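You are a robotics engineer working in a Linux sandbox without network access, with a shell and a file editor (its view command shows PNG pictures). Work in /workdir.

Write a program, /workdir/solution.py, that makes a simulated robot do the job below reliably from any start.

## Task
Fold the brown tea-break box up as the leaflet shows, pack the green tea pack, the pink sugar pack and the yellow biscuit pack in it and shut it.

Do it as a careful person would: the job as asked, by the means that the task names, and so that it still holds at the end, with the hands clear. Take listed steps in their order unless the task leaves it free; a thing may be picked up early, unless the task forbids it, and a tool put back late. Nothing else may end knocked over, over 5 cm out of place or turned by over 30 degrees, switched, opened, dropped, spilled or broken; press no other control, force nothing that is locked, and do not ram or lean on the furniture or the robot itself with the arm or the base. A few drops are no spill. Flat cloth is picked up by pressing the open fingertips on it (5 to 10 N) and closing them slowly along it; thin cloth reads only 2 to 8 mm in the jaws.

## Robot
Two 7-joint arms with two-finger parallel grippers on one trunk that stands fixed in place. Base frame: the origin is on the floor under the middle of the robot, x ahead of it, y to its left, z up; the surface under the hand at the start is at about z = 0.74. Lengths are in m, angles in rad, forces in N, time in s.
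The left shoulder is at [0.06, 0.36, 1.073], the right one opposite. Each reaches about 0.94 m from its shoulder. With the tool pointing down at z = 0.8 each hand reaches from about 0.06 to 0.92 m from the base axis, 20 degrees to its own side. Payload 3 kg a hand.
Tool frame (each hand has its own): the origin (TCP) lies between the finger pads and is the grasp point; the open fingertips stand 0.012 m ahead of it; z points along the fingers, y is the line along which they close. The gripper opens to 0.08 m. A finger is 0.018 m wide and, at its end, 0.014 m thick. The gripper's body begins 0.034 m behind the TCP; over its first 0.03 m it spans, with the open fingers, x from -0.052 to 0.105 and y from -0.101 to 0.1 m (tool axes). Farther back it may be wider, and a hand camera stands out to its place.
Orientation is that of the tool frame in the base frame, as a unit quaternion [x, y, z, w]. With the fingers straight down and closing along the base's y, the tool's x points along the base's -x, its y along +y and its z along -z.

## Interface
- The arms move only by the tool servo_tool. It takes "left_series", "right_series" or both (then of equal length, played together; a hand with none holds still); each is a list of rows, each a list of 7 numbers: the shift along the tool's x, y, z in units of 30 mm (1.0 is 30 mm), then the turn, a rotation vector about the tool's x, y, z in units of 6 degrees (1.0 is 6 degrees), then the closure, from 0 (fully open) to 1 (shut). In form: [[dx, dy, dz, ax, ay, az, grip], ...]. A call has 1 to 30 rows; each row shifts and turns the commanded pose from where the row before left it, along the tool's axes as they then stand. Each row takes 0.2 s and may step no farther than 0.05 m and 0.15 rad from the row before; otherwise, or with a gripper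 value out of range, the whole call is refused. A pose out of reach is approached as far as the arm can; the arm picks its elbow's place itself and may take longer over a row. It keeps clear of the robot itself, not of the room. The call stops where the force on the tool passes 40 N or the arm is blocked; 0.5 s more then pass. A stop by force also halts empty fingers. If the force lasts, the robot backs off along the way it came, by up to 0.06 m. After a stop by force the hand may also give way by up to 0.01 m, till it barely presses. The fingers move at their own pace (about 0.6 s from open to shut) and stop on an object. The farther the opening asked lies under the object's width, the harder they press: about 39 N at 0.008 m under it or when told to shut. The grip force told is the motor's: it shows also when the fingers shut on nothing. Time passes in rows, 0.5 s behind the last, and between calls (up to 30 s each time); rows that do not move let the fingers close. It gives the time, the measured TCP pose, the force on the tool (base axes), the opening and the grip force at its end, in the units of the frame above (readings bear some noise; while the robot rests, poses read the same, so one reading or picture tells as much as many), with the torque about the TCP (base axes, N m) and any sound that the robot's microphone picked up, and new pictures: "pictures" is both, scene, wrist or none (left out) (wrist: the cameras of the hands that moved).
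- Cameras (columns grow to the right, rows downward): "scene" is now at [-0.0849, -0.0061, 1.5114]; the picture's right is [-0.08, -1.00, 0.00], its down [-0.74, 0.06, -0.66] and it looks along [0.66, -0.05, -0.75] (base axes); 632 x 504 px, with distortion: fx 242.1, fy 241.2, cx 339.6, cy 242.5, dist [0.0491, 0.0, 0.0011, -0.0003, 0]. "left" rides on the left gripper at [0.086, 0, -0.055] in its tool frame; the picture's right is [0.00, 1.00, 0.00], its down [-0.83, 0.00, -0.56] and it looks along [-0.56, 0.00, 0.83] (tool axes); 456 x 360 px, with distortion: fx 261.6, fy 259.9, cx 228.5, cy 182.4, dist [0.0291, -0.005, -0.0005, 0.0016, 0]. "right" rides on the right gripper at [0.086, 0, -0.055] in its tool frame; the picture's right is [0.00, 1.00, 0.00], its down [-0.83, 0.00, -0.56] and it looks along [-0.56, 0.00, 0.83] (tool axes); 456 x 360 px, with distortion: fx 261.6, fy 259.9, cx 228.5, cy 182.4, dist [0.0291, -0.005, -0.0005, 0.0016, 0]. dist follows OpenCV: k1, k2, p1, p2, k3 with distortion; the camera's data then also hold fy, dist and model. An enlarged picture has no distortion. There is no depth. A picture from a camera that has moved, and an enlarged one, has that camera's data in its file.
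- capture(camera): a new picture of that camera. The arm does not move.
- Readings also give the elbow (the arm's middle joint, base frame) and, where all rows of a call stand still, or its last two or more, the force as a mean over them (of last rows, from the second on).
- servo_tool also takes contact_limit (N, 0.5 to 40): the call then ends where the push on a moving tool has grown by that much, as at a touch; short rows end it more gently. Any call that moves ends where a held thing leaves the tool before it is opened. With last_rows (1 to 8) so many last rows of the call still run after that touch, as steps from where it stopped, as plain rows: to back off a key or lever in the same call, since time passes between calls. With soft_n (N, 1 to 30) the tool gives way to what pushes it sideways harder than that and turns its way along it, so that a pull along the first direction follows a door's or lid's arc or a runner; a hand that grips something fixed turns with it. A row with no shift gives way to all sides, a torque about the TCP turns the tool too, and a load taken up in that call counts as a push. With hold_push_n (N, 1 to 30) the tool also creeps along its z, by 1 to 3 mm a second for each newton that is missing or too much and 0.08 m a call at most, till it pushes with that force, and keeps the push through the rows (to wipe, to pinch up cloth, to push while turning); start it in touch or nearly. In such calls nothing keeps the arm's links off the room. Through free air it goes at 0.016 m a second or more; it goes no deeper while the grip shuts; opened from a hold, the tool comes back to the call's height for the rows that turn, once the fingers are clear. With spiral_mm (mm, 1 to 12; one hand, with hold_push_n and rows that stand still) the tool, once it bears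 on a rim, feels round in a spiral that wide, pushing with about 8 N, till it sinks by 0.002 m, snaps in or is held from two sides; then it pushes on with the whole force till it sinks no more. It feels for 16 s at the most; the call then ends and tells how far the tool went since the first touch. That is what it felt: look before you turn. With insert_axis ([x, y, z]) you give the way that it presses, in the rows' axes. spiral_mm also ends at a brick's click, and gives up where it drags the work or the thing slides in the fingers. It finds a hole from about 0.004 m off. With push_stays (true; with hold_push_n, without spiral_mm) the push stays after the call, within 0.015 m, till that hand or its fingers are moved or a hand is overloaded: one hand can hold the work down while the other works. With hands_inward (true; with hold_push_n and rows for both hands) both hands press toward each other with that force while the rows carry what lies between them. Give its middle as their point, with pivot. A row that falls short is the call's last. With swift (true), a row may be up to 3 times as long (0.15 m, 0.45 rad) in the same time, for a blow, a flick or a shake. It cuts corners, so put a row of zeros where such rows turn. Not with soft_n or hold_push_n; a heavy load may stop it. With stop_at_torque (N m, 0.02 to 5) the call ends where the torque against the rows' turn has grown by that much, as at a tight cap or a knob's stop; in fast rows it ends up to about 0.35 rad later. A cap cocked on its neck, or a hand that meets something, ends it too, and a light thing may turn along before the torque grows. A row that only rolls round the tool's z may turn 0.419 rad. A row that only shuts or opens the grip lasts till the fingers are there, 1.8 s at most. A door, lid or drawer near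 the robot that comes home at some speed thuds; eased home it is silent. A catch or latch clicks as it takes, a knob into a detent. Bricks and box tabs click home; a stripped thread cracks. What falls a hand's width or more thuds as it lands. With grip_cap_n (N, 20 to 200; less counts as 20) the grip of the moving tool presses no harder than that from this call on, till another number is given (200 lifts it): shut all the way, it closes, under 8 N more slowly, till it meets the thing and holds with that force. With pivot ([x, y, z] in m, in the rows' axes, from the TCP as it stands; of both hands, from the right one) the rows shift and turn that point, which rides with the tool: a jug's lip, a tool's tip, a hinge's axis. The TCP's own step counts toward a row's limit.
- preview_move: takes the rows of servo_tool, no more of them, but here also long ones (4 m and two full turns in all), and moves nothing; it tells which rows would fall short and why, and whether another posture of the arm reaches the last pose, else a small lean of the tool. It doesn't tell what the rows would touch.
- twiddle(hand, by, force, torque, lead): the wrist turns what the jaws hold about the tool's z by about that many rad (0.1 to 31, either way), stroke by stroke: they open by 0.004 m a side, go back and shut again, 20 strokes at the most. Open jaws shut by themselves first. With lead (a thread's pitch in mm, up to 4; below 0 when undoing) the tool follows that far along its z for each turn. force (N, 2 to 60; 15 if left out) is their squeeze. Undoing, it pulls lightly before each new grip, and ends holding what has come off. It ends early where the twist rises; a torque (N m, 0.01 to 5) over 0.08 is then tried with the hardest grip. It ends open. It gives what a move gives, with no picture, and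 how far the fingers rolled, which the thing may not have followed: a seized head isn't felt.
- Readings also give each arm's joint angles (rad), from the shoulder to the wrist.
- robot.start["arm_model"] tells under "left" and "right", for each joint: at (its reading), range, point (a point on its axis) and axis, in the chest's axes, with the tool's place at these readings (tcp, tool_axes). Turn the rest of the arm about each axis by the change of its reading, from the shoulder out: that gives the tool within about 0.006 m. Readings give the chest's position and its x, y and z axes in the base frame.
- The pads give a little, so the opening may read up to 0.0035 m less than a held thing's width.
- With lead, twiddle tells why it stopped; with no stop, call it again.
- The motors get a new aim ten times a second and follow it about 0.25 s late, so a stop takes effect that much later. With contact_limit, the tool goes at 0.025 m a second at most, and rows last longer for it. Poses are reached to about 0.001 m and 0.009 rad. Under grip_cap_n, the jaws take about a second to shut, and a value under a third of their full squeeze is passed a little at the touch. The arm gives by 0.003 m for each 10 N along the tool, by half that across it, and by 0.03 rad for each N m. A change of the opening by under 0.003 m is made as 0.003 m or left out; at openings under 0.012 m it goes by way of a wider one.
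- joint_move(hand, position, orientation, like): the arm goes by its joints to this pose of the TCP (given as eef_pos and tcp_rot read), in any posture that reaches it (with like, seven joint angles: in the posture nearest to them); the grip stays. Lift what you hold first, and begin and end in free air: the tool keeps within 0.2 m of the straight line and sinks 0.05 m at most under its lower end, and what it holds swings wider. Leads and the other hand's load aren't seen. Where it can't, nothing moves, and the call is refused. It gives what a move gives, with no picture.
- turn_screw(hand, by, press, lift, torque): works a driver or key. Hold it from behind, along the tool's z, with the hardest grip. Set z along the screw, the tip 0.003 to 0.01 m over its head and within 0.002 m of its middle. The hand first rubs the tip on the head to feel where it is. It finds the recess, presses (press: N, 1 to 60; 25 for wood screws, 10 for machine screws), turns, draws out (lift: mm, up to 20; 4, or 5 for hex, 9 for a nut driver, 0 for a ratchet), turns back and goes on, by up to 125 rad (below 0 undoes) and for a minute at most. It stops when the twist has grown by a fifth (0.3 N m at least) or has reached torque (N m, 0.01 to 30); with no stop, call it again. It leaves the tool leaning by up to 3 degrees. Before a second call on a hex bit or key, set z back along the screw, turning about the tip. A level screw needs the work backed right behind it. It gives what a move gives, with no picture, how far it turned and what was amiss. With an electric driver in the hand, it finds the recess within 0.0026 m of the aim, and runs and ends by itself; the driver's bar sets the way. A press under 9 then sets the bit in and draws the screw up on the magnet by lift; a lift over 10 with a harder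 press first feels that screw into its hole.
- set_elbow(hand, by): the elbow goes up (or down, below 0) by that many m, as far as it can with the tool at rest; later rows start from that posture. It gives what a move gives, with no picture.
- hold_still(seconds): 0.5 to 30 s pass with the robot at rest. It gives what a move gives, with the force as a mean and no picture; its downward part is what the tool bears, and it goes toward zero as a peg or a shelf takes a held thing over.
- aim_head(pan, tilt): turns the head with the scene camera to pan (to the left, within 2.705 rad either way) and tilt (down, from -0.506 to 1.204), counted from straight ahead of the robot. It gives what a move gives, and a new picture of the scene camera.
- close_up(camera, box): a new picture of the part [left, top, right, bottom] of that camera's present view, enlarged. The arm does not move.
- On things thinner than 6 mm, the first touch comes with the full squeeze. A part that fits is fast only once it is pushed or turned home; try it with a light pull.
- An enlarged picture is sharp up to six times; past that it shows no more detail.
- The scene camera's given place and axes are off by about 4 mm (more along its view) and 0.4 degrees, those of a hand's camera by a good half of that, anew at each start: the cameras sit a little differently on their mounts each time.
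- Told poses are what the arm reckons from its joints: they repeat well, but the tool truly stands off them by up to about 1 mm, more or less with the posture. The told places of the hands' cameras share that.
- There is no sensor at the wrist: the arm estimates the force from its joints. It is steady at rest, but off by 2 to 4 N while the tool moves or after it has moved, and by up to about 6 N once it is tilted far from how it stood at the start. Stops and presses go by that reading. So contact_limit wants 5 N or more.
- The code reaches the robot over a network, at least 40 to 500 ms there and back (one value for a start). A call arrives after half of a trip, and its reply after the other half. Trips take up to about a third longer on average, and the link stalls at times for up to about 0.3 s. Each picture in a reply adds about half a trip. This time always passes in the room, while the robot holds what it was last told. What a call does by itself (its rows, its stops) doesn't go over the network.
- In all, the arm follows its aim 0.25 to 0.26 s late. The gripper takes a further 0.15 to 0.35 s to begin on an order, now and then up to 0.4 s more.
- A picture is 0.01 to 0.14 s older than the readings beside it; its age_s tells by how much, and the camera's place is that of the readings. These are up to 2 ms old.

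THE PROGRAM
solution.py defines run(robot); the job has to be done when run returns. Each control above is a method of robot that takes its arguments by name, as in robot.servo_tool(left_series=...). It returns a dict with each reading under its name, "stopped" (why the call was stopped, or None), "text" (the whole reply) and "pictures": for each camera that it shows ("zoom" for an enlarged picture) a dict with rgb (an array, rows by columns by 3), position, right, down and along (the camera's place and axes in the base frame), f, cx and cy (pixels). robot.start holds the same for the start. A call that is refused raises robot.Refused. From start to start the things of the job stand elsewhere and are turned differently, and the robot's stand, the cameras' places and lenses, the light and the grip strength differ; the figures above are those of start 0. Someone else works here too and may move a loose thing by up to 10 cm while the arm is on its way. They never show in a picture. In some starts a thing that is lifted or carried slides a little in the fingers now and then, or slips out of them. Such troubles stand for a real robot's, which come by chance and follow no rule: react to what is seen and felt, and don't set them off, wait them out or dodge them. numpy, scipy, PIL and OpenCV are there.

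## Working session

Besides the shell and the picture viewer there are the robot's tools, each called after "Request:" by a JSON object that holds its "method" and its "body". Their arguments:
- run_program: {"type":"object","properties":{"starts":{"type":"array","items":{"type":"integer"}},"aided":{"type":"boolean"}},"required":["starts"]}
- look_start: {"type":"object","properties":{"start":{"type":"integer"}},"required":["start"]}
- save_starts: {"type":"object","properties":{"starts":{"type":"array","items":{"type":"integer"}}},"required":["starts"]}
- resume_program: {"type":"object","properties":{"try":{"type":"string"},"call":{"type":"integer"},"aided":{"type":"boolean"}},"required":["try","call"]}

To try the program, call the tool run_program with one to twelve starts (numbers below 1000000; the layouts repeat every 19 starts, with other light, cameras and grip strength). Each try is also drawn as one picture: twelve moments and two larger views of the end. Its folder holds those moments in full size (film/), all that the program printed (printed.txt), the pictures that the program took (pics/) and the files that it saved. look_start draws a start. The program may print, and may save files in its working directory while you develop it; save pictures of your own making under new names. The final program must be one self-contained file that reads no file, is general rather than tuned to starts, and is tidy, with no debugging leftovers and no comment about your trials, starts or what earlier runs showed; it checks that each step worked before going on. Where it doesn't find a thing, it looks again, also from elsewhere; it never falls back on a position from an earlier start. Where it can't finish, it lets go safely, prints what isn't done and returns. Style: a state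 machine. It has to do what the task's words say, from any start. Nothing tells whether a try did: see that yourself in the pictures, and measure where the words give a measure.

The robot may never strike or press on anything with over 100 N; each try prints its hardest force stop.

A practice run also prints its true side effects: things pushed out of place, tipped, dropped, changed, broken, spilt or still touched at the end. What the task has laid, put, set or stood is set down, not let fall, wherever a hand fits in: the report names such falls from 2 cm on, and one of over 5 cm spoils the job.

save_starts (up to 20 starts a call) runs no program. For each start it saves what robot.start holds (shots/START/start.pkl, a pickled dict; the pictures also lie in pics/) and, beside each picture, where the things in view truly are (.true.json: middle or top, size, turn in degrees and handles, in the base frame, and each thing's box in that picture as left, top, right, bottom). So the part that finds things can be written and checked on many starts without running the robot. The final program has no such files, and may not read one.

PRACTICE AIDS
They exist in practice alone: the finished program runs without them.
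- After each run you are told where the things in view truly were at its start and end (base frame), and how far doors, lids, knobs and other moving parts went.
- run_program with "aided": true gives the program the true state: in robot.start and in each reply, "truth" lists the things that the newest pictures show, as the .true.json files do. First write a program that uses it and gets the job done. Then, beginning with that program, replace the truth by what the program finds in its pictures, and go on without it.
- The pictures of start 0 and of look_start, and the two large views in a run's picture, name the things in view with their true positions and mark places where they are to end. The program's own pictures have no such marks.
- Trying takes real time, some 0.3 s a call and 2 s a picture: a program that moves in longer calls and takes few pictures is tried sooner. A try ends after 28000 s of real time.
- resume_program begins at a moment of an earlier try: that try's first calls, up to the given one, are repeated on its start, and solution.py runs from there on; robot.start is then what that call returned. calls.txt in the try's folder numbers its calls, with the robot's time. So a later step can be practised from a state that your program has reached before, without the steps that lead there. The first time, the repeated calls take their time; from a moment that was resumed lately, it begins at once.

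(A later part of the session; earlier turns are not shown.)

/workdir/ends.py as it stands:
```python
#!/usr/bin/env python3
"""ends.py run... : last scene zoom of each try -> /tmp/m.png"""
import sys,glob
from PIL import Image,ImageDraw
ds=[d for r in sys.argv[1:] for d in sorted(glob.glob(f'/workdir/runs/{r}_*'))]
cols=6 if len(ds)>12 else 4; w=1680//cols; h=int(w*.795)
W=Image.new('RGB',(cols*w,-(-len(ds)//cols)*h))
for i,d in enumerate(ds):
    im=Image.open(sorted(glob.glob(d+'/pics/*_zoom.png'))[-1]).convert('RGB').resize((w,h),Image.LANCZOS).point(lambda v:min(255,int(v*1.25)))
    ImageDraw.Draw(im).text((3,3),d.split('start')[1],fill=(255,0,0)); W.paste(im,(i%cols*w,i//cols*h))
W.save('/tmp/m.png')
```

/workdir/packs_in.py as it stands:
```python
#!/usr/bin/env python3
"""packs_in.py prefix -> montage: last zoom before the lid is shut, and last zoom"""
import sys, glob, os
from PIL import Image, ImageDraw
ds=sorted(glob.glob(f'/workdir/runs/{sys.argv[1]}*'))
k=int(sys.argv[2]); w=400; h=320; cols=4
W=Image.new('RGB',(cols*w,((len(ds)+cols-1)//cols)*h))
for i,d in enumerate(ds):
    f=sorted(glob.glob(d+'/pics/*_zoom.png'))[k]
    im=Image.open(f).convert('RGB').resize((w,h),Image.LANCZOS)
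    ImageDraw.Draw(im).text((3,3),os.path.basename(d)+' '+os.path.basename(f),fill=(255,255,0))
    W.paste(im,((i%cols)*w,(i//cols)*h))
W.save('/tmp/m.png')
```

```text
truly, parts that move: brown tea-break box left back ear turns from 90 (shut) to 0 (open) degrees: 0 at the start, -68.7 to 143.7 on the way, 89.5 at the end; brown tea-break box left lid wing turns from 90 (shut) to 0 (open) degrees: 0 at the start, 0 to 143.2 on the way, 89.1 at the end; brown tea-break box right inner wall turns from 90 (shut) to 0 (open) degrees: 0 at the start, 0 to 105.7 on the way, 91.3 at the end; brown tea-break box right wall top turns from 90 (shut) to 0 (open) degrees: 0 at the start, 0 to 99.2 on the way, 88 at the end; brown tea-break box left outer wall turns from 90 (shut) to 0 (open) degrees: -0 at the start, -1.5 to 90.4 on the way, 89.6 at the end; brown tea-break box left wall top turns from 90 (shut) to 0 (open) degrees: 0 at the start, -0.6 to 98.8 on the way, 83.4 at the end; brown tea-break box left inner wall turns from 90 (shut) to 0 (open) degrees: 0 at the start, -0.1 to 109.5 on the way, 95.9 at the end; brown tea-break box back wall turns from 90 (shut) to 0 (open) degrees: -0 at the start, -0 to 159.3 on the way, 90.8 at the end
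Trying to lay the three packs in the box: the pink pack slipped out of the fingers.
The box is folded, packed and shut.

start 195: the program ran to its end; ended at 960 s after 482 calls; force stops 0; side effects: none; picture: runs/128_start195/film.png
truly, at the start (base frame, m): brown tea-break box middle [0.421, -0.01, 0.741], turned -57.0 degrees; green tea pack middle [0.688, 0.282, 0.749], turned 126.0 degrees; brown tea-break box inside top [0.425, -0.008, 0.743], turned -57.0 degrees; pink sugar pack middle [0.599, -0.285, 0.748], turned 155.0 degrees; yellow biscuit pack middle [0.361, -0.294, 0.749], turned -59.0 degrees; brown tea-break box lid middle [0.572, 0.088, 0.741], turned to -0.0 degrees (shut 90.0, open 0.0); brown tea-break box tuck flap middle [0.644, 0.134, 0.741], turned to -0.0 degrees (shut 90.0, open 0.0); brown tea-break box left lid wing middle [0.51, 0.185, 0.741], turned to 0.0 degrees (shut 90.0, open 0.0); brown tea-break box back wall middle [0.498, 0.039, 0.741], turned to -0.0 degrees (shut 90.0, open 0.0); brown tea-break box right inner wall middle [0.532, -0.181, 0.741], turned to 0.0 degrees (shut 90.0, open 0.0); brown tea-break box right lid wing middle [0.635, -0.009, 0.741], turned to 0.0 degrees (shut 90.0, open 0.0); brown tea-break box left back ear middle [0.428, 0.145, 0.741], turned to 0.0 degrees (shut 90.0, open 0.0); brown tea-break box right wall top middle [0.513, -0.152, 0.741], turned to 0.0 degrees (shut 90.0, open 0.0); brown tea-break box right back ear middle [0.565, -0.067, 0.741], turned to 0.0 degrees (shut 90.0, open 0.0); brown tea-break box right outer wall middle [0.495, -0.123, 0.741], turned to -0.0 degrees (shut 90.0, open 0.0); brown tea-break box right front ear middle [0.415, -0.164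, 0.741], turned to -0.0 degrees (shut 90.0, open 0.0)
truly, at the end (base frame, m): brown tea-break box middle [0.526, 0.001, 0.741], turned -91.0 degrees; thumb nut middle [0.525, 0.47, 0.747], turned -90.0 degrees; cup sign middle [0.616, 0.465, 0.795], turned -90.0 degrees; thumb nut middle [0.525, 0.55, 0.747], turned -90.0 degrees; strainer middle [0.615, 0.565, 0.752], turned -90.0 degrees; brown tea-break box left wall top middle [0.528, 0.101, 0.805], turned to 84.6 degrees (shut 90.0, open 0.0); brown tea-break box right wall top middle [0.525, -0.099, 0.805], turned to 81.5 degrees (shut 90.0, open 0.0); drain bottle middle [0.715, 0.565, 0.8], turned -90.0 degrees; brown tea-break box left front ear middle [0.495, 0.102, 0.772], turned to 89.5 degrees (shut 90.0, open 0.0); brown tea-break box right front ear middle [0.492, -0.099, 0.772], turned to 89.5 degrees (shut 90.0, open 0.0); brown tea-break box left outer wall middle [0.528, 0.105, 0.773], turned to 89.6 degrees (shut 90.0, open 0.0); brown tea-break box right outer wall middle [0.525, -0.102, 0.773], turned to 89.6 degrees (shut 90.0, open 0.0); brown tea-break box left inner wall middle [0.528, 0.097, 0.774], turned to 94.8 degrees (shut 90.0, open 0.0); brown tea-break box left lid wing middle [0.529, 0.093, 0.779], turned to 89.1 degrees (shut 90.0, open 0.0); brown tea-break box right inner wall middle [0.525, -0.095, 0.775], turned to 97.8 degrees (shut 90.0, open 0.0); brown tea-break box right lid wing middle [0.526, -0.091, 0.779], turned to 89.1 degrees (shut 90.0, open 0.0)
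truly, parts that move: brown tea-break box lid turns from 90 (shut) to 0 (open) degrees: -0 at the start, -25.3 to 91.5 on the way, 91.5 at the end; brown tea-break box tuck flap turns from 90 (shut) to 0 (open) degrees: -0 at the start, -0.4 to 116.8 on the way, 88.1 at the end; brown tea-break box left lid wing turns from 90 (shut) to 0 (open) degrees: 0 at the start, 0 to 144.9 on the way, 89.1 at the end; brown tea-break box back wall turns from 90 (shut) to 0 (open) degrees: -0 at the start, -0 to 160.9 on the way, 90.8 at the end; brown tea-break box right inner wall turns from 90 (shut) to 0 (open) degrees: 0 at the start, 0 to 109.5 on the way, 97.8 at the end; brown tea-break box right lid wing turns from 90 (shut) to 0 (open) degrees: 0 at the start, 0 to 142.7 on the way, 89.1 at the end; brown tea-break box left back ear turns from 90 (shut) to 0 (open) degrees: 0 at the start, -73.7 to 145 on the way, 89.5 at the end; brown tea-break box right wall top turns from 90 (shut) to 0 (open) degrees: 0 at the start, 0 to 98 on the way, 81.5 at the end
Trying to make room for folding: stopped in row 3 (right hand): the arm was blocked (forearm on something outside); the commanded pose is now the measured one.
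Trying to lay the three packs in the box: the pink pack was moved.
The box is folded, packed and shut.

start 196: the program ran to its end; ended at 853 s after 437 calls; force stops 0; side effects: none; picture: runs/128_start196/film.png
truly, at the start (base frame, m): brown tea-break box middle [0.394, -0.004, 0.741], turned -85.0 degrees; green tea pack middle [0.71, 0.245, 0.749], turned -83.0 degrees; brown tea-break box inside top [0.398, -0.004, 0.743], turned -85.0 degrees; pink sugar pack middle [0.711, -0.276, 0.748], turned 158.0 degrees; yellow biscuit pack middle [0.508, -0.4, 0.749], turned 91.0 degrees; brown tea-break box left lid wing middle [0.563, 0.126, 0.741], turned to 0.0 degrees (shut 90.0, open 0.0); brown tea-break box right inner wall middle [0.412, -0.208, 0.741], turned to 0.0 degrees (shut 90.0, open 0.0); brown tea-break box left back ear middle [0.471, 0.129, 0.741], turned to 0.0 degrees (shut 90.0, open 0.0); brown tea-break box right wall top middle [0.409, -0.174, 0.741], turned to 0.0 degrees (shut 90.0, open 0.0); brown tea-break box right back ear middle [0.494, -0.122, 0.741], turned to 0.0 degrees (shut 90.0, open 0.0); brown tea-break box right outer wall middle [0.405, -0.139, 0.741], turned to -0.0 degrees (shut 90.0, open 0.0); brown tea-break box left wall top middle [0.379, 0.165, 0.741], turned to 0.0 degrees (shut 90.0, open 0.0); brown tea-break box left inner wall middle [0.376, 0.199, 0.741], turned to 0.0 degrees (shut 90.0, open 0.0); brown tea-break box left outer wall middle [0.382, 0.13, 0.741], turned to -0.0 degrees (shut 90.0, open 0.0); brown tea-break box right lid wing middle [0.583, -0.103, 0.741], turned to 0.0 degrees (shut 90.0, open 0.0); brown tea-break box lid middle [0.572, 0.011, 0.741],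 turned to -0.0 degrees (shut 90.0, open 0.0)
truly, at the end (base frame, m): brown tea-break box middle [0.524, 0.0, 0.741], turned -90.0 degrees; thumb nut middle [0.525, 0.52, 0.747], turned -90.0 degrees; cup sign middle [0.616, 0.515, 0.795], turned -90.0 degrees; thumb nut middle [0.525, 0.6, 0.747], turned -90.0 degrees; brown tea-break box left wall top middle [0.524, 0.101, 0.805], turned to 81.0 degrees (shut 90.0, open 0.0); brown tea-break box right wall top middle [0.523, -0.1, 0.805], turned to 81.3 degrees (shut 90.0, open 0.0); strainer middle [0.615, 0.615, 0.752], turned -90.0 degrees; brown tea-break box left outer wall middle [0.524, 0.104, 0.773], turned to 89.6 degrees (shut 90.0, open 0.0); brown tea-break box right outer wall middle [0.523, -0.103, 0.773], turned to 89.6 degrees (shut 90.0, open 0.0); brown tea-break box left inner wall middle [0.524, 0.097, 0.775], turned to 98.2 degrees (shut 90.0, open 0.0); brown tea-break box right inner wall middle [0.523, -0.096, 0.775], turned to 98.0 degrees (shut 90.0, open 0.0); brown tea-break box left lid wing middle [0.525, 0.093, 0.779], turned to 89.1 degrees (shut 90.0, open 0.0); brown tea-break box right lid wing middle [0.524, -0.092, 0.779], turned to 89.1 degrees (shut 90.0, open 0.0); drain bottle middle [0.715, 0.615, 0.8], turned -90.0 degrees; brown tea-break box lid middle [0.524, 0.0, 0.802], turned to 91.5 degrees (shut 90.0, open 0.0); brown tea-break box front wall middle [0.464, 0.001, 0.773], turned to 89.4 degrees (shut 90.0, open 0.0)
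truly, parts that move: brown tea-break box left lid wing turns from 90 (shut) to 0 (open) degrees: 0 at the start, 0 to 142.3 on the way, 89.1 at the end; brown tea-break box right inner wall turns from 90 (shut) to 0 (open) degrees: 0 at the start, 0 to 109.3 on the way, 98 at the end; brown tea-break box left back ear turns from 90 (shut) to 0 (open) degrees: 0 at the start, -68.8 to 149.1 on the way, 89.5 at the end; brown tea-break box right wall top turns from 90 (shut) to 0 (open) degrees: 0 at the start, 0 to 98.2 on the way, 81.3 at the end; brown tea-break box right back ear turns from 90 (shut) to 0 (open) degrees: 0 at the start, -68.8 to 147.1 on the way, 89.5 at the end; brown tea-break box right outer wall turns from 90 (shut) to 0 (open) degrees: -0 at the start, -1.6 to 90.4 on the way, 89.6 at the end; brown tea-break box left wall top turns from 90 (shut) to 0 (open) degrees: 0 at the start, -0.6 to 97.9 on the way, 81 at the end; brown tea-break box left inner wall turns from 90 (shut) to 0 (open) degrees: 0 at the start, -0.3 to 109.7 on the way, 98.2 at the end
The box is folded, packed and shut.

start 197: the program ran to its end; ended at 838 s after 498 calls; force stops 0; side effects: none; picture: runs/128_start197/film.png
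truly, at the start (base frame, m): brown tea-break box middle [0.403, -0.091, 0.741], turned -91.0 degrees; green tea pack middle [0.505, 0.258, 0.749], turned 9.0 degrees; brown tea-break box inside top [0.407, -0.091, 0.743], turned -91.0 degrees; pink sugar pack middle [0.535, -0.33, 0.748], turned -87.0 degrees; yellow biscuit pack middle [0.377, -0.51, 0.749], turned -22.0 degrees; brown tea-break box left back ear middle [0.494, 0.034, 0.741], turned to 0.0 degrees (shut 90.0, open 0.0); brown tea-break box left lid wing middle [0.585, 0.022, 0.741], turned to 0.0 degrees (shut 90.0, open 0.0); brown tea-break box right inner wall middle [0.401, -0.295, 0.741], turned to 0.0 degrees (shut 90.0, open 0.0); brown tea-break box left wall top middle [0.405, 0.079, 0.741], turned to 0.0 degrees (shut 90.0, open 0.0); brown tea-break box left inner wall middle [0.406, 0.113, 0.741], turned to 0.0 degrees (shut 90.0, open 0.0); brown tea-break box left outer wall middle [0.405, 0.044, 0.741], turned to -0.0 degrees (shut 90.0, open 0.0); brown tea-break box right wall top middle [0.401, -0.261, 0.741], turned to 0.0 degrees (shut 90.0, open 0.0); brown tea-break box back wall middle [0.494, -0.092, 0.741], turned to -0.0 degrees (shut 90.0, open 0.0); brown tea-break box lid middle [0.583, -0.094, 0.741], turned to -0.0 degrees (shut 90.0, open 0.0); brown tea-break box right outer wall middle [0.401, -0.226, 0.741], turned to -0.0 degrees (shut 90.0, open 0.0); brown tea-break box right back ear middle [0.491, -0.219, 0.741], turned to 0.0 degrees (shut 90.0, open 0.0)
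truly, at the end (base frame, m): brown tea-break box middle [0.482, 0.0, 0.741], turned -90.0 degrees; cup sign middle [0.566, 0.415, 0.795], turned -90.0 degrees; thumb nut middle [0.475, 0.42, 0.747], turned -90.0 degrees; thumb nut middle [0.475, 0.5, 0.747], turned -90.0 degrees; strainer middle [0.565, 0.515, 0.752], turned -90.0 degrees; drain funnel middle [0.665, 0.415, 0.778], turned -90.0 degrees; drain bottle middle [0.665, 0.515, 0.8], turned -90.0 degrees; brown tea-break box left wall top middle [0.482, 0.1, 0.805], turned to 81.5 degrees (shut 90.0, open 0.0); brown tea-break box right wall top middle [0.482, -0.1, 0.805], turned to 83.8 degrees (shut 90.0, open 0.0); brown tea-break box left outer wall middle [0.482, 0.103, 0.773], turned to 89.6 degrees (shut 90.0, open 0.0); brown tea-break box right outer wall middle [0.482, -0.104, 0.773], turned to 89.6 degrees (shut 90.0, open 0.0); brown tea-break box left inner wall middle [0.482, 0.096, 0.775], turned to 97.8 degrees (shut 90.0, open 0.0); brown tea-break box right inner wall middle [0.482, -0.097, 0.774], turned to 95.5 degrees (shut 90.0, open 0.0); brown tea-break box left lid wing middle [0.483, 0.092, 0.779], turned to 89.1 degrees (shut 90.0, open 0.0); brown tea-break box right lid wing middle [0.483, -0.093, 0.779], turned to 89.1 degrees (shut 90.0, open 0.0); top plate middle [0.495, 0.75, 0.761], turned -90.0 degrees
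truly, parts that move: brown tea-break box left back ear turns from 90 (shut) to 0 (open) degrees: 0 at the start, -69.1 to 145.9 on the way, 89.5 at the end; brown tea-break box left lid wing turns from 90 (shut) to 0 (open) degrees: 0 at the start, 0 to 145.8 on the way, 89.1 at the end; brown tea-break box right inner wall turns from 90 (shut) to 0 (open) degrees: 0 at the start, 0 to 111 on the way, 95.5 at the end; brown tea-break box left wall top turns from 90 (shut) to 0 (open) degrees: 0 at the start, -0.7 to 97.8 on the way, 81.5 at the end; brown tea-break box left inner wall turns from 90 (shut) to 0 (open) degrees: 0 at the start, -0.1 to 111.3 on the way, 97.8 at the end; brown tea-break box left outer wall turns from 90 (shut) to 0 (open) degrees: -0 at the start, -1.4 to 90.4 on the way, 89.6 at the end; brown tea-break box right wall top turns from 90 (shut) to 0 (open) degrees: 0 at the start, 0 to 98.5 on the way, 83.8 at the end; brown tea-break box back wall turns from 90 (shut) to 0 (open) degrees: -0 at the start, -0 to 159.4 on the way, 91 at the end
The box is folded, packed and shut.

start 198: the program ran to its end; ended at 843 s after 471 calls; force stops 0; side effects: none; picture: runs/128_start198/film.png
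truly, at the start (base frame, m): brown tea-break box middle [0.397, -0.17, 0.741], turned -88.0 degrees; green tea pack middle [0.555, 0.179, 0.749], turned -20.0 degrees; brown tea-break box inside top [0.401, -0.17, 0.743], turned -88.0 degrees; pink sugar pack middle [0.61, -0.404, 0.748], turned -106.0 degrees; yellow biscuit pack middle [0.432, -0.49, 0.749], turned -113.0 degrees; box leaflet middle [0.866, -0.108, 0.873], turned -86.0 degrees; brown tea-break box left lid wing middle [0.572, -0.048, 0.741], turned to 0.0 degrees (shut 90.0, open 0.0); brown tea-break box right inner wall middle [0.404, -0.374, 0.741], turned to 0.0 degrees (shut 90.0, open 0.0); brown tea-break box tuck flap middle [0.661, -0.16, 0.741], turned to -0.0 degrees (shut 90.0, open 0.0); brown tea-break box right wall top middle [0.403, -0.34, 0.741], turned to 0.0 degrees (shut 90.0, open 0.0); brown tea-break box lid middle [0.576, -0.163, 0.741], turned to -0.0 degrees (shut 90.0, open 0.0); brown tea-break box left back ear middle [0.481, -0.04, 0.741], turned to 0.0 degrees (shut 90.0, open 0.0); brown tea-break box right outer wall middle [0.402, -0.305, 0.741], turned to -0.0 degrees (shut 90.0, open 0.0); brown tea-break box right back ear middle [0.491, -0.292, 0.741], turned to 0.0 degrees (shut 90.0, open 0.0); brown tea-break box right front ear middle [0.312, -0.299, 0.741], turned to -0.0 degrees (shut 90.0, open 0.0); brown tea-break box back wall middle [0.487, -0.166, 0.741], turned to -0.0 degrees (shut 90.0, open 0.0)
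truly, at the end (base frame, m): brown tea-break box middle [0.525, 0.0, 0.741], turned -89.0 degrees; thumb nut middle [0.525, 0.42, 0.747], turned -90.0 degrees; cup sign middle [0.616, 0.415, 0.795], turned -90.0 degrees; thumb nut middle [0.525, 0.5, 0.747], turned -90.0 degrees; strainer middle [0.615, 0.515, 0.752], turned -90.0 degrees; drain funnel middle [0.715, 0.415, 0.778], turned -90.0 degrees; drain bottle middle [0.715, 0.515, 0.8], turned -90.0 degrees; brown tea-break box left wall top middle [0.524, 0.101, 0.805], turned to 81.3 degrees (shut 90.0, open 0.0); brown tea-break box right wall top middle [0.526, -0.1, 0.804], turned to 93.1 degrees (shut 90.0, open 0.0); brown tea-break box left front ear middle [0.491, 0.1, 0.772], turned to 89.5 degrees (shut 90.0, open 0.0); brown tea-break box left outer wall middle [0.524, 0.104, 0.773], turned to 89.6 degrees (shut 90.0, open 0.0); brown tea-break box right outer wall middle [0.526, -0.103, 0.773], turned to 89.6 degrees (shut 90.0, open 0.0); brown tea-break box left inner wall middle [0.524, 0.097, 0.775], turned to 97.9 degrees (shut 90.0, open 0.0); brown tea-break box left lid wing middle [0.525, 0.093, 0.779], turned to 89.1 degrees (shut 90.0, open 0.0); brown tea-break box right inner wall middle [0.526, -0.096, 0.773], turned to 86.2 degrees (shut 90.0, open 0.0); brown tea-break box right lid wing middle [0.527, -0.092, 0.779], turned to 89.0 degrees (shut 90.0, open 0.0)
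truly, parts that move: brown tea-break box left lid wing turns from 90 (shut) to 0 (open) degrees: 0 at the start, 0 to 145.7 on the way, 89.1 at the end; brown tea-break box right inner wall turns from 90 (shut) to 0 (open) degrees: 0 at the start, 0 to 105 on the way, 86.2 at the end; brown tea-break box tuck flap turns from 90 (shut) to 0 (open) degrees: -0 at the start, -1 to 118.9 on the way, 88.3 at the end; brown tea-break box right wall top turns from 90 (shut) to 0 (open) degrees: 0 at the start, 0 to 99 on the way, 93.1 at the end; brown tea-break box lid turns from 90 (shut) to 0 (open) degrees: -0 at the start, -26.7 to 91.3 on the way, 91.3 at the end; brown tea-break box left back ear turns from 90 (shut) to 0 (open) degrees: 0 at the start, -69.5 to 144.6 on the way, 89.5 at the end; brown tea-break box right outer wall turns from 90 (shut) to 0 (open) degrees: -0 at the start, -1.8 to 90.4 on the way, 89.6 at the end; brown tea-break box right back ear turns from 90 (shut) to 0 (open) degrees: 0 at the start, -69.5 to 144.6 on the way, 89.5 at the end
Trying to make room for folding: the green pack was moved.
The box is folded, packed and shut.
```

```bash
cd /workdir && cmp solution.py versions/v6.py && echo same && ./ends.py 128 && cp /tmp/m.png /tmp/ends128.png && ./packs_in.py 128 -3 && cp /tmp/m.png /tmp/packs128.png && ./leaf.py 128 | tail -30
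```

```text
same
128_start187 7 dx -1 (max -1) dy 0
128_start188 13 dx -1 (max -1) dy 0
128_start189 5 dx 25 (max 27) dy -1
128_start190 6 dx -1 (max -0) dy -1
128_start191 4 dx -1 (max -0) dy -1
128_start192 7 dx -2 (max -1) dy -1
128_start193 12 dx -1 (max -0) dy -1
128_start194 13 dx -1 (max -1) dy -1
128_start195 9 dx -1 (max -1) dy -1
128_start196 21 dx -1 (max -1) dy -1
128_start197 23 dx -1 (max -1) dy -1
128_start198 65 dx 0 (max 0) dy 0
```

```bash
cd /workdir && ls runs | grep '^128' ; ls runs/128_start195; cat runs/128_start195/printed.txt | head -60; grep -n -i "block\|outside" runs/128_start195/calls.txt | head
```

```text
128_start187
128_start188
128_start189
128_start190
128_start191
128_start192
128_start193
128_start194
128_start195
128_start196
128_start197
128_start198
calls.txt
film
film.png
pics
printed.txt
solution.py
Trying to make room for folding: stopped in row 3 (right hand): the arm was blocked (forearm on something outside); the commanded pose is now the measured one.
Trying to lay the three packs in the box: the pink pack was moved.
The box is folded, packed and shut.
```

View /tmp/ends128.png

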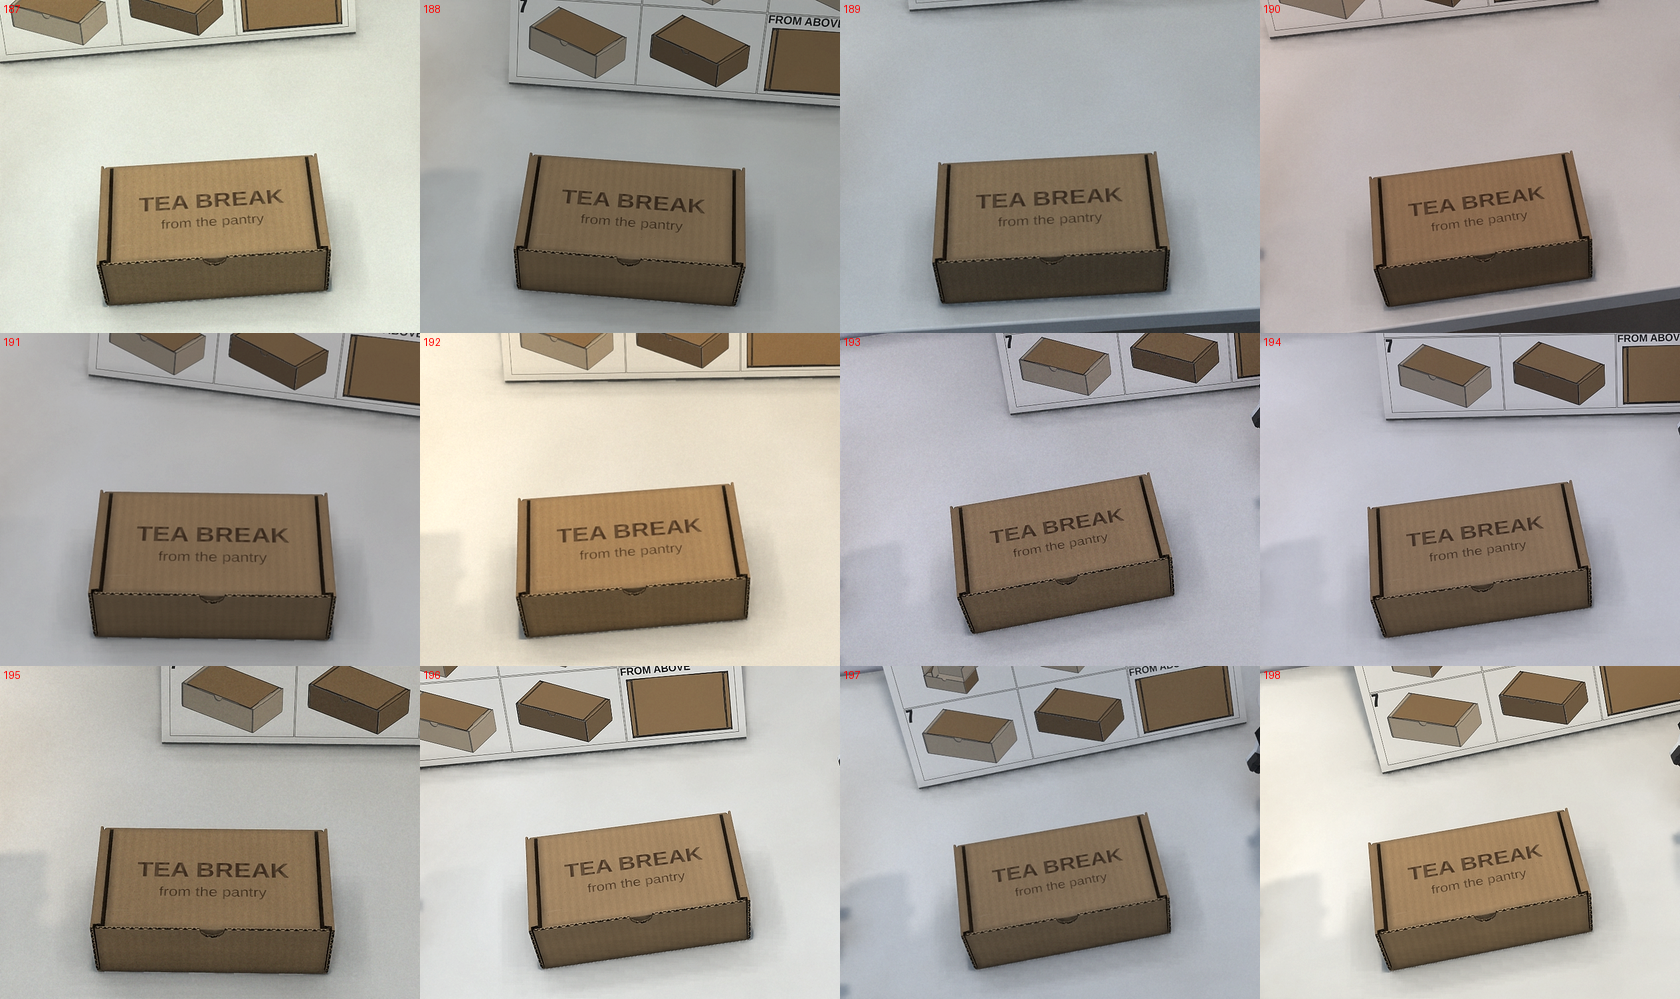

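View /tmp/packs128.png

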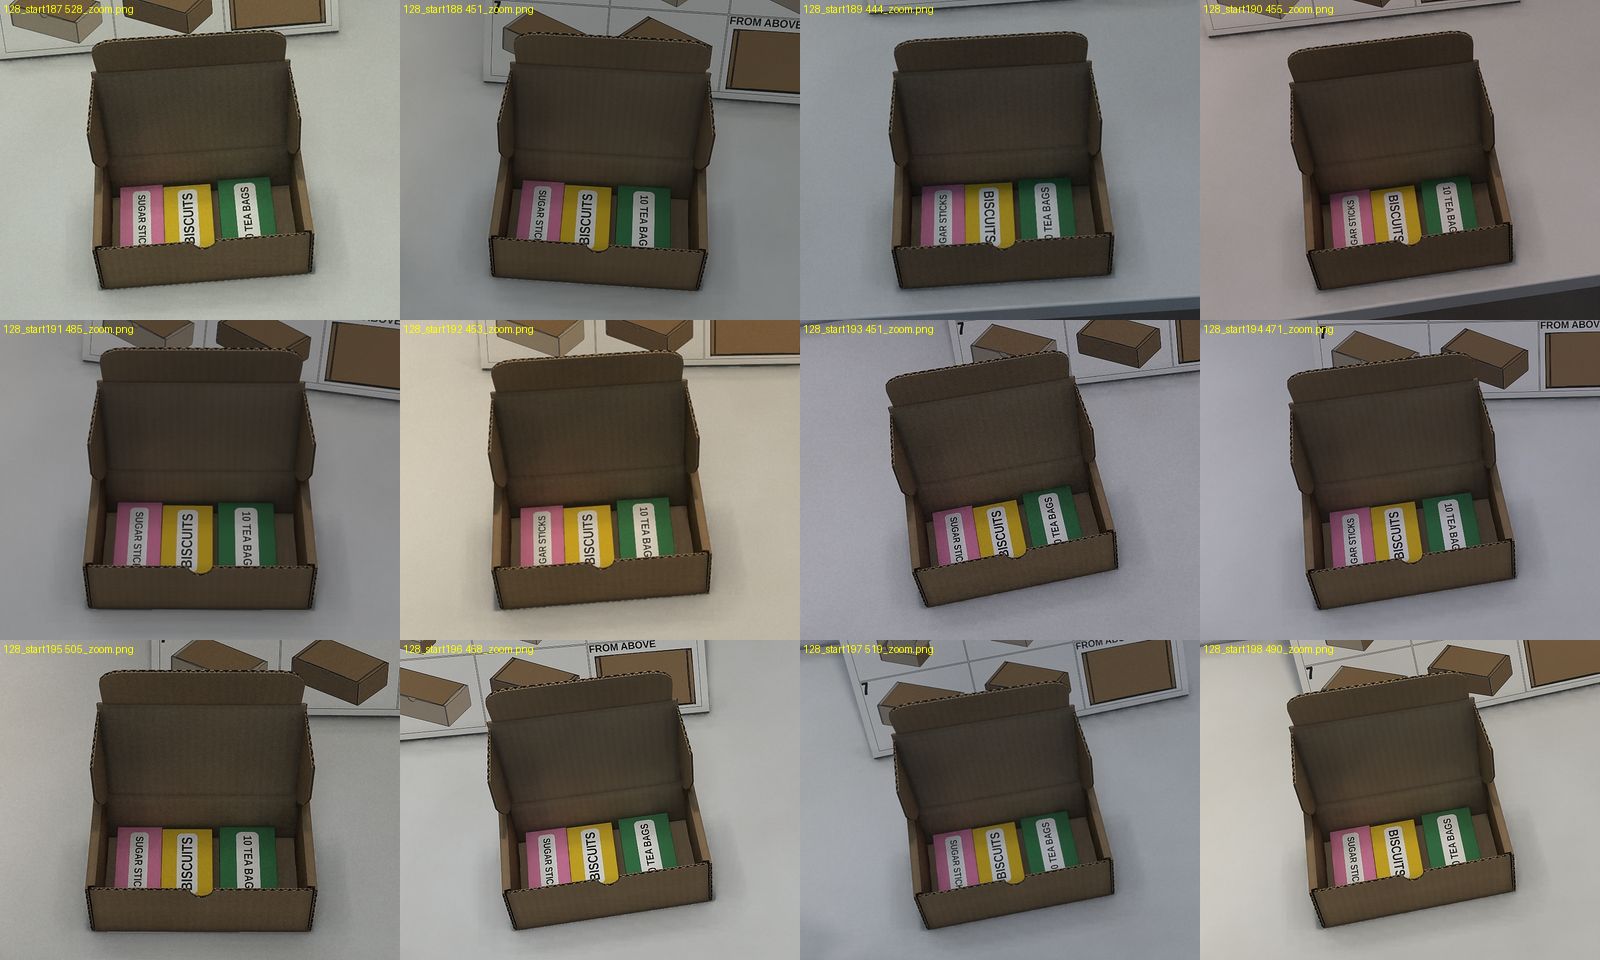

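```bash
cd /workdir && cat leaf.py; head -40 runs/128_start195/calls.txt | cut -c1-260
```

```text
#!/usr/bin/env python3
"""leaf.py prefix...: shift of the leaflet between the survey and later zooms (top-down warp, mm)"""
import sys,json,glob,numpy as np,cv2
from PIL import Image
xs=np.arange(1150,680,-1.)/1000; ys=np.arange(300,-330,-1.)/1000
def top(f):
    c=json.load(open(f[:-4]+'.json')); im=np.array(Image.open(f).convert('L'),'f4')
    X,Y=np.meshgrid(xs,ys,indexing='ij'); P=np.stack([X,Y,0*X+.74],-1)-c['position']
    d=P@c['along']; u=P@c['right']/d*c['f']+c['cx']; v=P@c['down']/d*c['f']+c['cy']
    o=cv2.remap(im,u.astype('f4'),v.astype('f4'),cv2.INTER_LINEAR,borderValue=np.nan)
    return cv2.GaussianBlur(o,(0,0),2.5)
for pre in sys.argv[1:]:
  for d in sorted(glob.glob(f'/workdir/runs/{pre}*')):
    zs=sorted(glob.glob(d+'/pics/*_zoom.png')); A=top(zs[2]); best=[]
    for z in zs[:-16:-1]:
        B=top(z); res=[]
        for i in range(30,400,20):
            for j in range(30,560,25):
                t=B[i:i+40,j:j+45]; s=A[i-28:i+68,j-28:j+73]
                if np.isnan(t).any() or np.isnan(s).any() or t.std()<8: continue
                r=cv2.matchTemplate(s,t,cv2.TM_CCOEFF_NORMED); k=np.unravel_index(r.argmax(),r.shape)
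                far=r.copy(); far[max(k[0]-8,0):k[0]+9,max(k[1]-8,0):k[1]+9]=-1
                if r.max()>.96 and far.max()<r.max()-.12: res.append((ys[j+22]*1000,k[0]-28,k[1]-28))
        if len(res)>len(best): best=res
    R=np.array(best)
    print(d[-12:],len(R),*([f'dx {np.median(R[:,1]):.0f} (max {np.percentile(R[:,1],90):.0f}) dy {np.median(R[:,2]):.0f}'] if len(R) else []))
1 1.3 s servo_tool
2 3.4 s joint_move
3 5.2 s joint_move
4 5.5 s close_up
5 6.2 s close_up
6 8.4 s servo_tool
7 8.8 s capture
8 9.3 s capture
9 14.7 s servo_tool
10 15.1 s capture
11 15.7 s capture
12 17.1 s servo_tool
13 21.3 s joint_move
14 25.6 s joint_move
15 26.1 s close_up
16 27.9 s close_up
17 31.0 s servo_tool
18 31.3 s capture
19 32.7 s servo_tool
20 34.7 s servo_tool
21 37.2 s servo_tool
22 37.5 s capture
23 38.9 s servo_tool
24 40.1 s servo_tool
25 42.8 s servo_tool
26 45.1 s servo_tool
27 46.5 s servo_tool
28 47.6 s servo_tool
29 49.8 s joint_move
30 50.1 s close_up
31 55.4 s servo_tool
32 56.5 s servo_tool
33 57.6 s servo_tool
34 59.1 s servo_tool
35 60.1 s servo_tool
36 61.9 s servo_tool
37 63.3 s servo_tool
38 65.1 s servo_tool
39 66.5 s servo_tool
40 69.5 s joint_move
```

```bash
cd /workdir && sed -n 40,110p runs/128_start195/calls.txt | tr '\n' ';' ; echo; ls runs/128_start195/film; ls runs/128_start195/pics | grep png | head -40 | tr '\n' ' '; cat mm.py
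```

```text
40 69.5 s joint_move;41 69.8 s close_up;42 73.6 s servo_tool;43 73.9 s capture;44 75.3 s servo_tool;45 77.4 s servo_tool;46 79.8 s servo_tool;47 80.1 s capture;48 81.5 s servo_tool;49 87.0 s servo_tool;50 90.4 s servo_tool;51 93.6 s servo_tool;52 95.7 s servo_tool;53 97.8 s servo_tool;54 98.9 s servo_tool;55 103.1 s joint_move;56 103.5 s close_up;57 104.4 s preview_move;58 108.4 s servo_tool;59 108.8 s close_up;60 109.2 s capture;61 109.7 s capture;62 111.3 s servo_tool;63 112.5 s servo_tool;64 114.3 s servo_tool;65 115.3 s servo_tool;66 116.5 s servo_tool;67 117.8 s servo_tool;68 119.4 s servo_tool;69 121.0 s servo_tool;70 122.1 s servo_tool;71 123.1 s servo_tool;72 124.2 s servo_tool;73 125.2 s servo_tool;74 126.2 s servo_tool;75 127.7 s servo_tool;76 129.5 s servo_tool;77 131.1 s servo_tool;78 132.7 s servo_tool;79 133.7 s servo_tool;80 134.9 s servo_tool;81 137.2 s servo_tool;82 139.2 s servo_tool;83 141.9 s servo_tool;84 143.7 s servo_tool;85 147.1 s servo_tool;86 151.9 s hold_still;87 153.4 s servo_tool;88 155.1 s servo_tool;89 156.8 s servo_tool;90 159.4 s joint_move;91 161.7 s servo_tool;92 164.6 s servo_tool;93 167.2 s servo_tool;94 175.0 s hold_still;95 177.1 s servo_tool;96 178.1 s servo_tool;97 180.3 s servo_tool;98 181.5 s servo_tool;99 183.3 s servo_tool;100 185.1 s servo_tool;101 188.2 s joint_move;102 188.6 s close_up;103 189.6 s close_up;104 190.8 s preview_move;105 195.2 s servo_tool;106 195.5 s close_up;107 196.0 s capture;108 197.9 s servo_tool;109 200.5 s servo_tool;110 201.8 s servo_tool;
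00_0s.png
01_40s.png
02_82s.png
03_118s.png
04_165s.png
05_230s.png
06_300s.png
07_418s.png
08_571s.png
09_705s.png
10_826s.png
11_960s.png
000_left.png 000_right.png 000_scene.png 005_zoom.png 006_zoom.png 008_left.png 009_right.png 012_left.png 013_right.png 018_zoom.png 019_zoom.png 022_right.png 027_right.png 037_zoom.png 051_zoom.png 053_right.png 058_right.png 071_zoom.png 075_zoom.png 076_left.png 077_right.png 128_zoom.png 129_zoom.png 133_zoom.png 134_right.png 149_zoom.png 150_zoom.png 152_zoom.png 153_left.png 154_right.png 186_zoom.png 187_zoom.png 189_zoom.png 190_left.png 199_zoom.png 200_left.png 219_zoom.png 220_left.png 221_right.png 229_zoom.png #!/usr/bin/env python3
"""mm.py rundir cols width name-prefixes... -> /tmp/m.png"""
import sys, glob, os
from PIL import Image, ImageDraw
d=sorted(glob.glob(f'/workdir/runs/{sys.argv[1]}*'))[0]
cols,w=int(sys.argv[2]),int(sys.argv[3])
fs=[]
for a in sys.argv[4:]:
    fs+=sorted(glob.glob(f'{d}/{a}*.png')) if '/' in a else sorted(glob.glob(f'{d}/pics/{a}*.png'))
h=int(w*0.795); rows=(len(fs)+cols-1)//cols
W=Image.new('RGB',(cols*w,rows*h))
for i,f in enumerate(fs):
    im=Image.open(f).convert('RGB').resize((w,h),Image.LANCZOS)
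    ImageDraw.Draw(im).text((3,3),os.path.basename(f)[:-4],fill=(255,255,0))
    W.paste(im,((i%cols)*w,(i//cols)*h))
W.save('/tmp/m.png'); print(len(fs),W.size)
```

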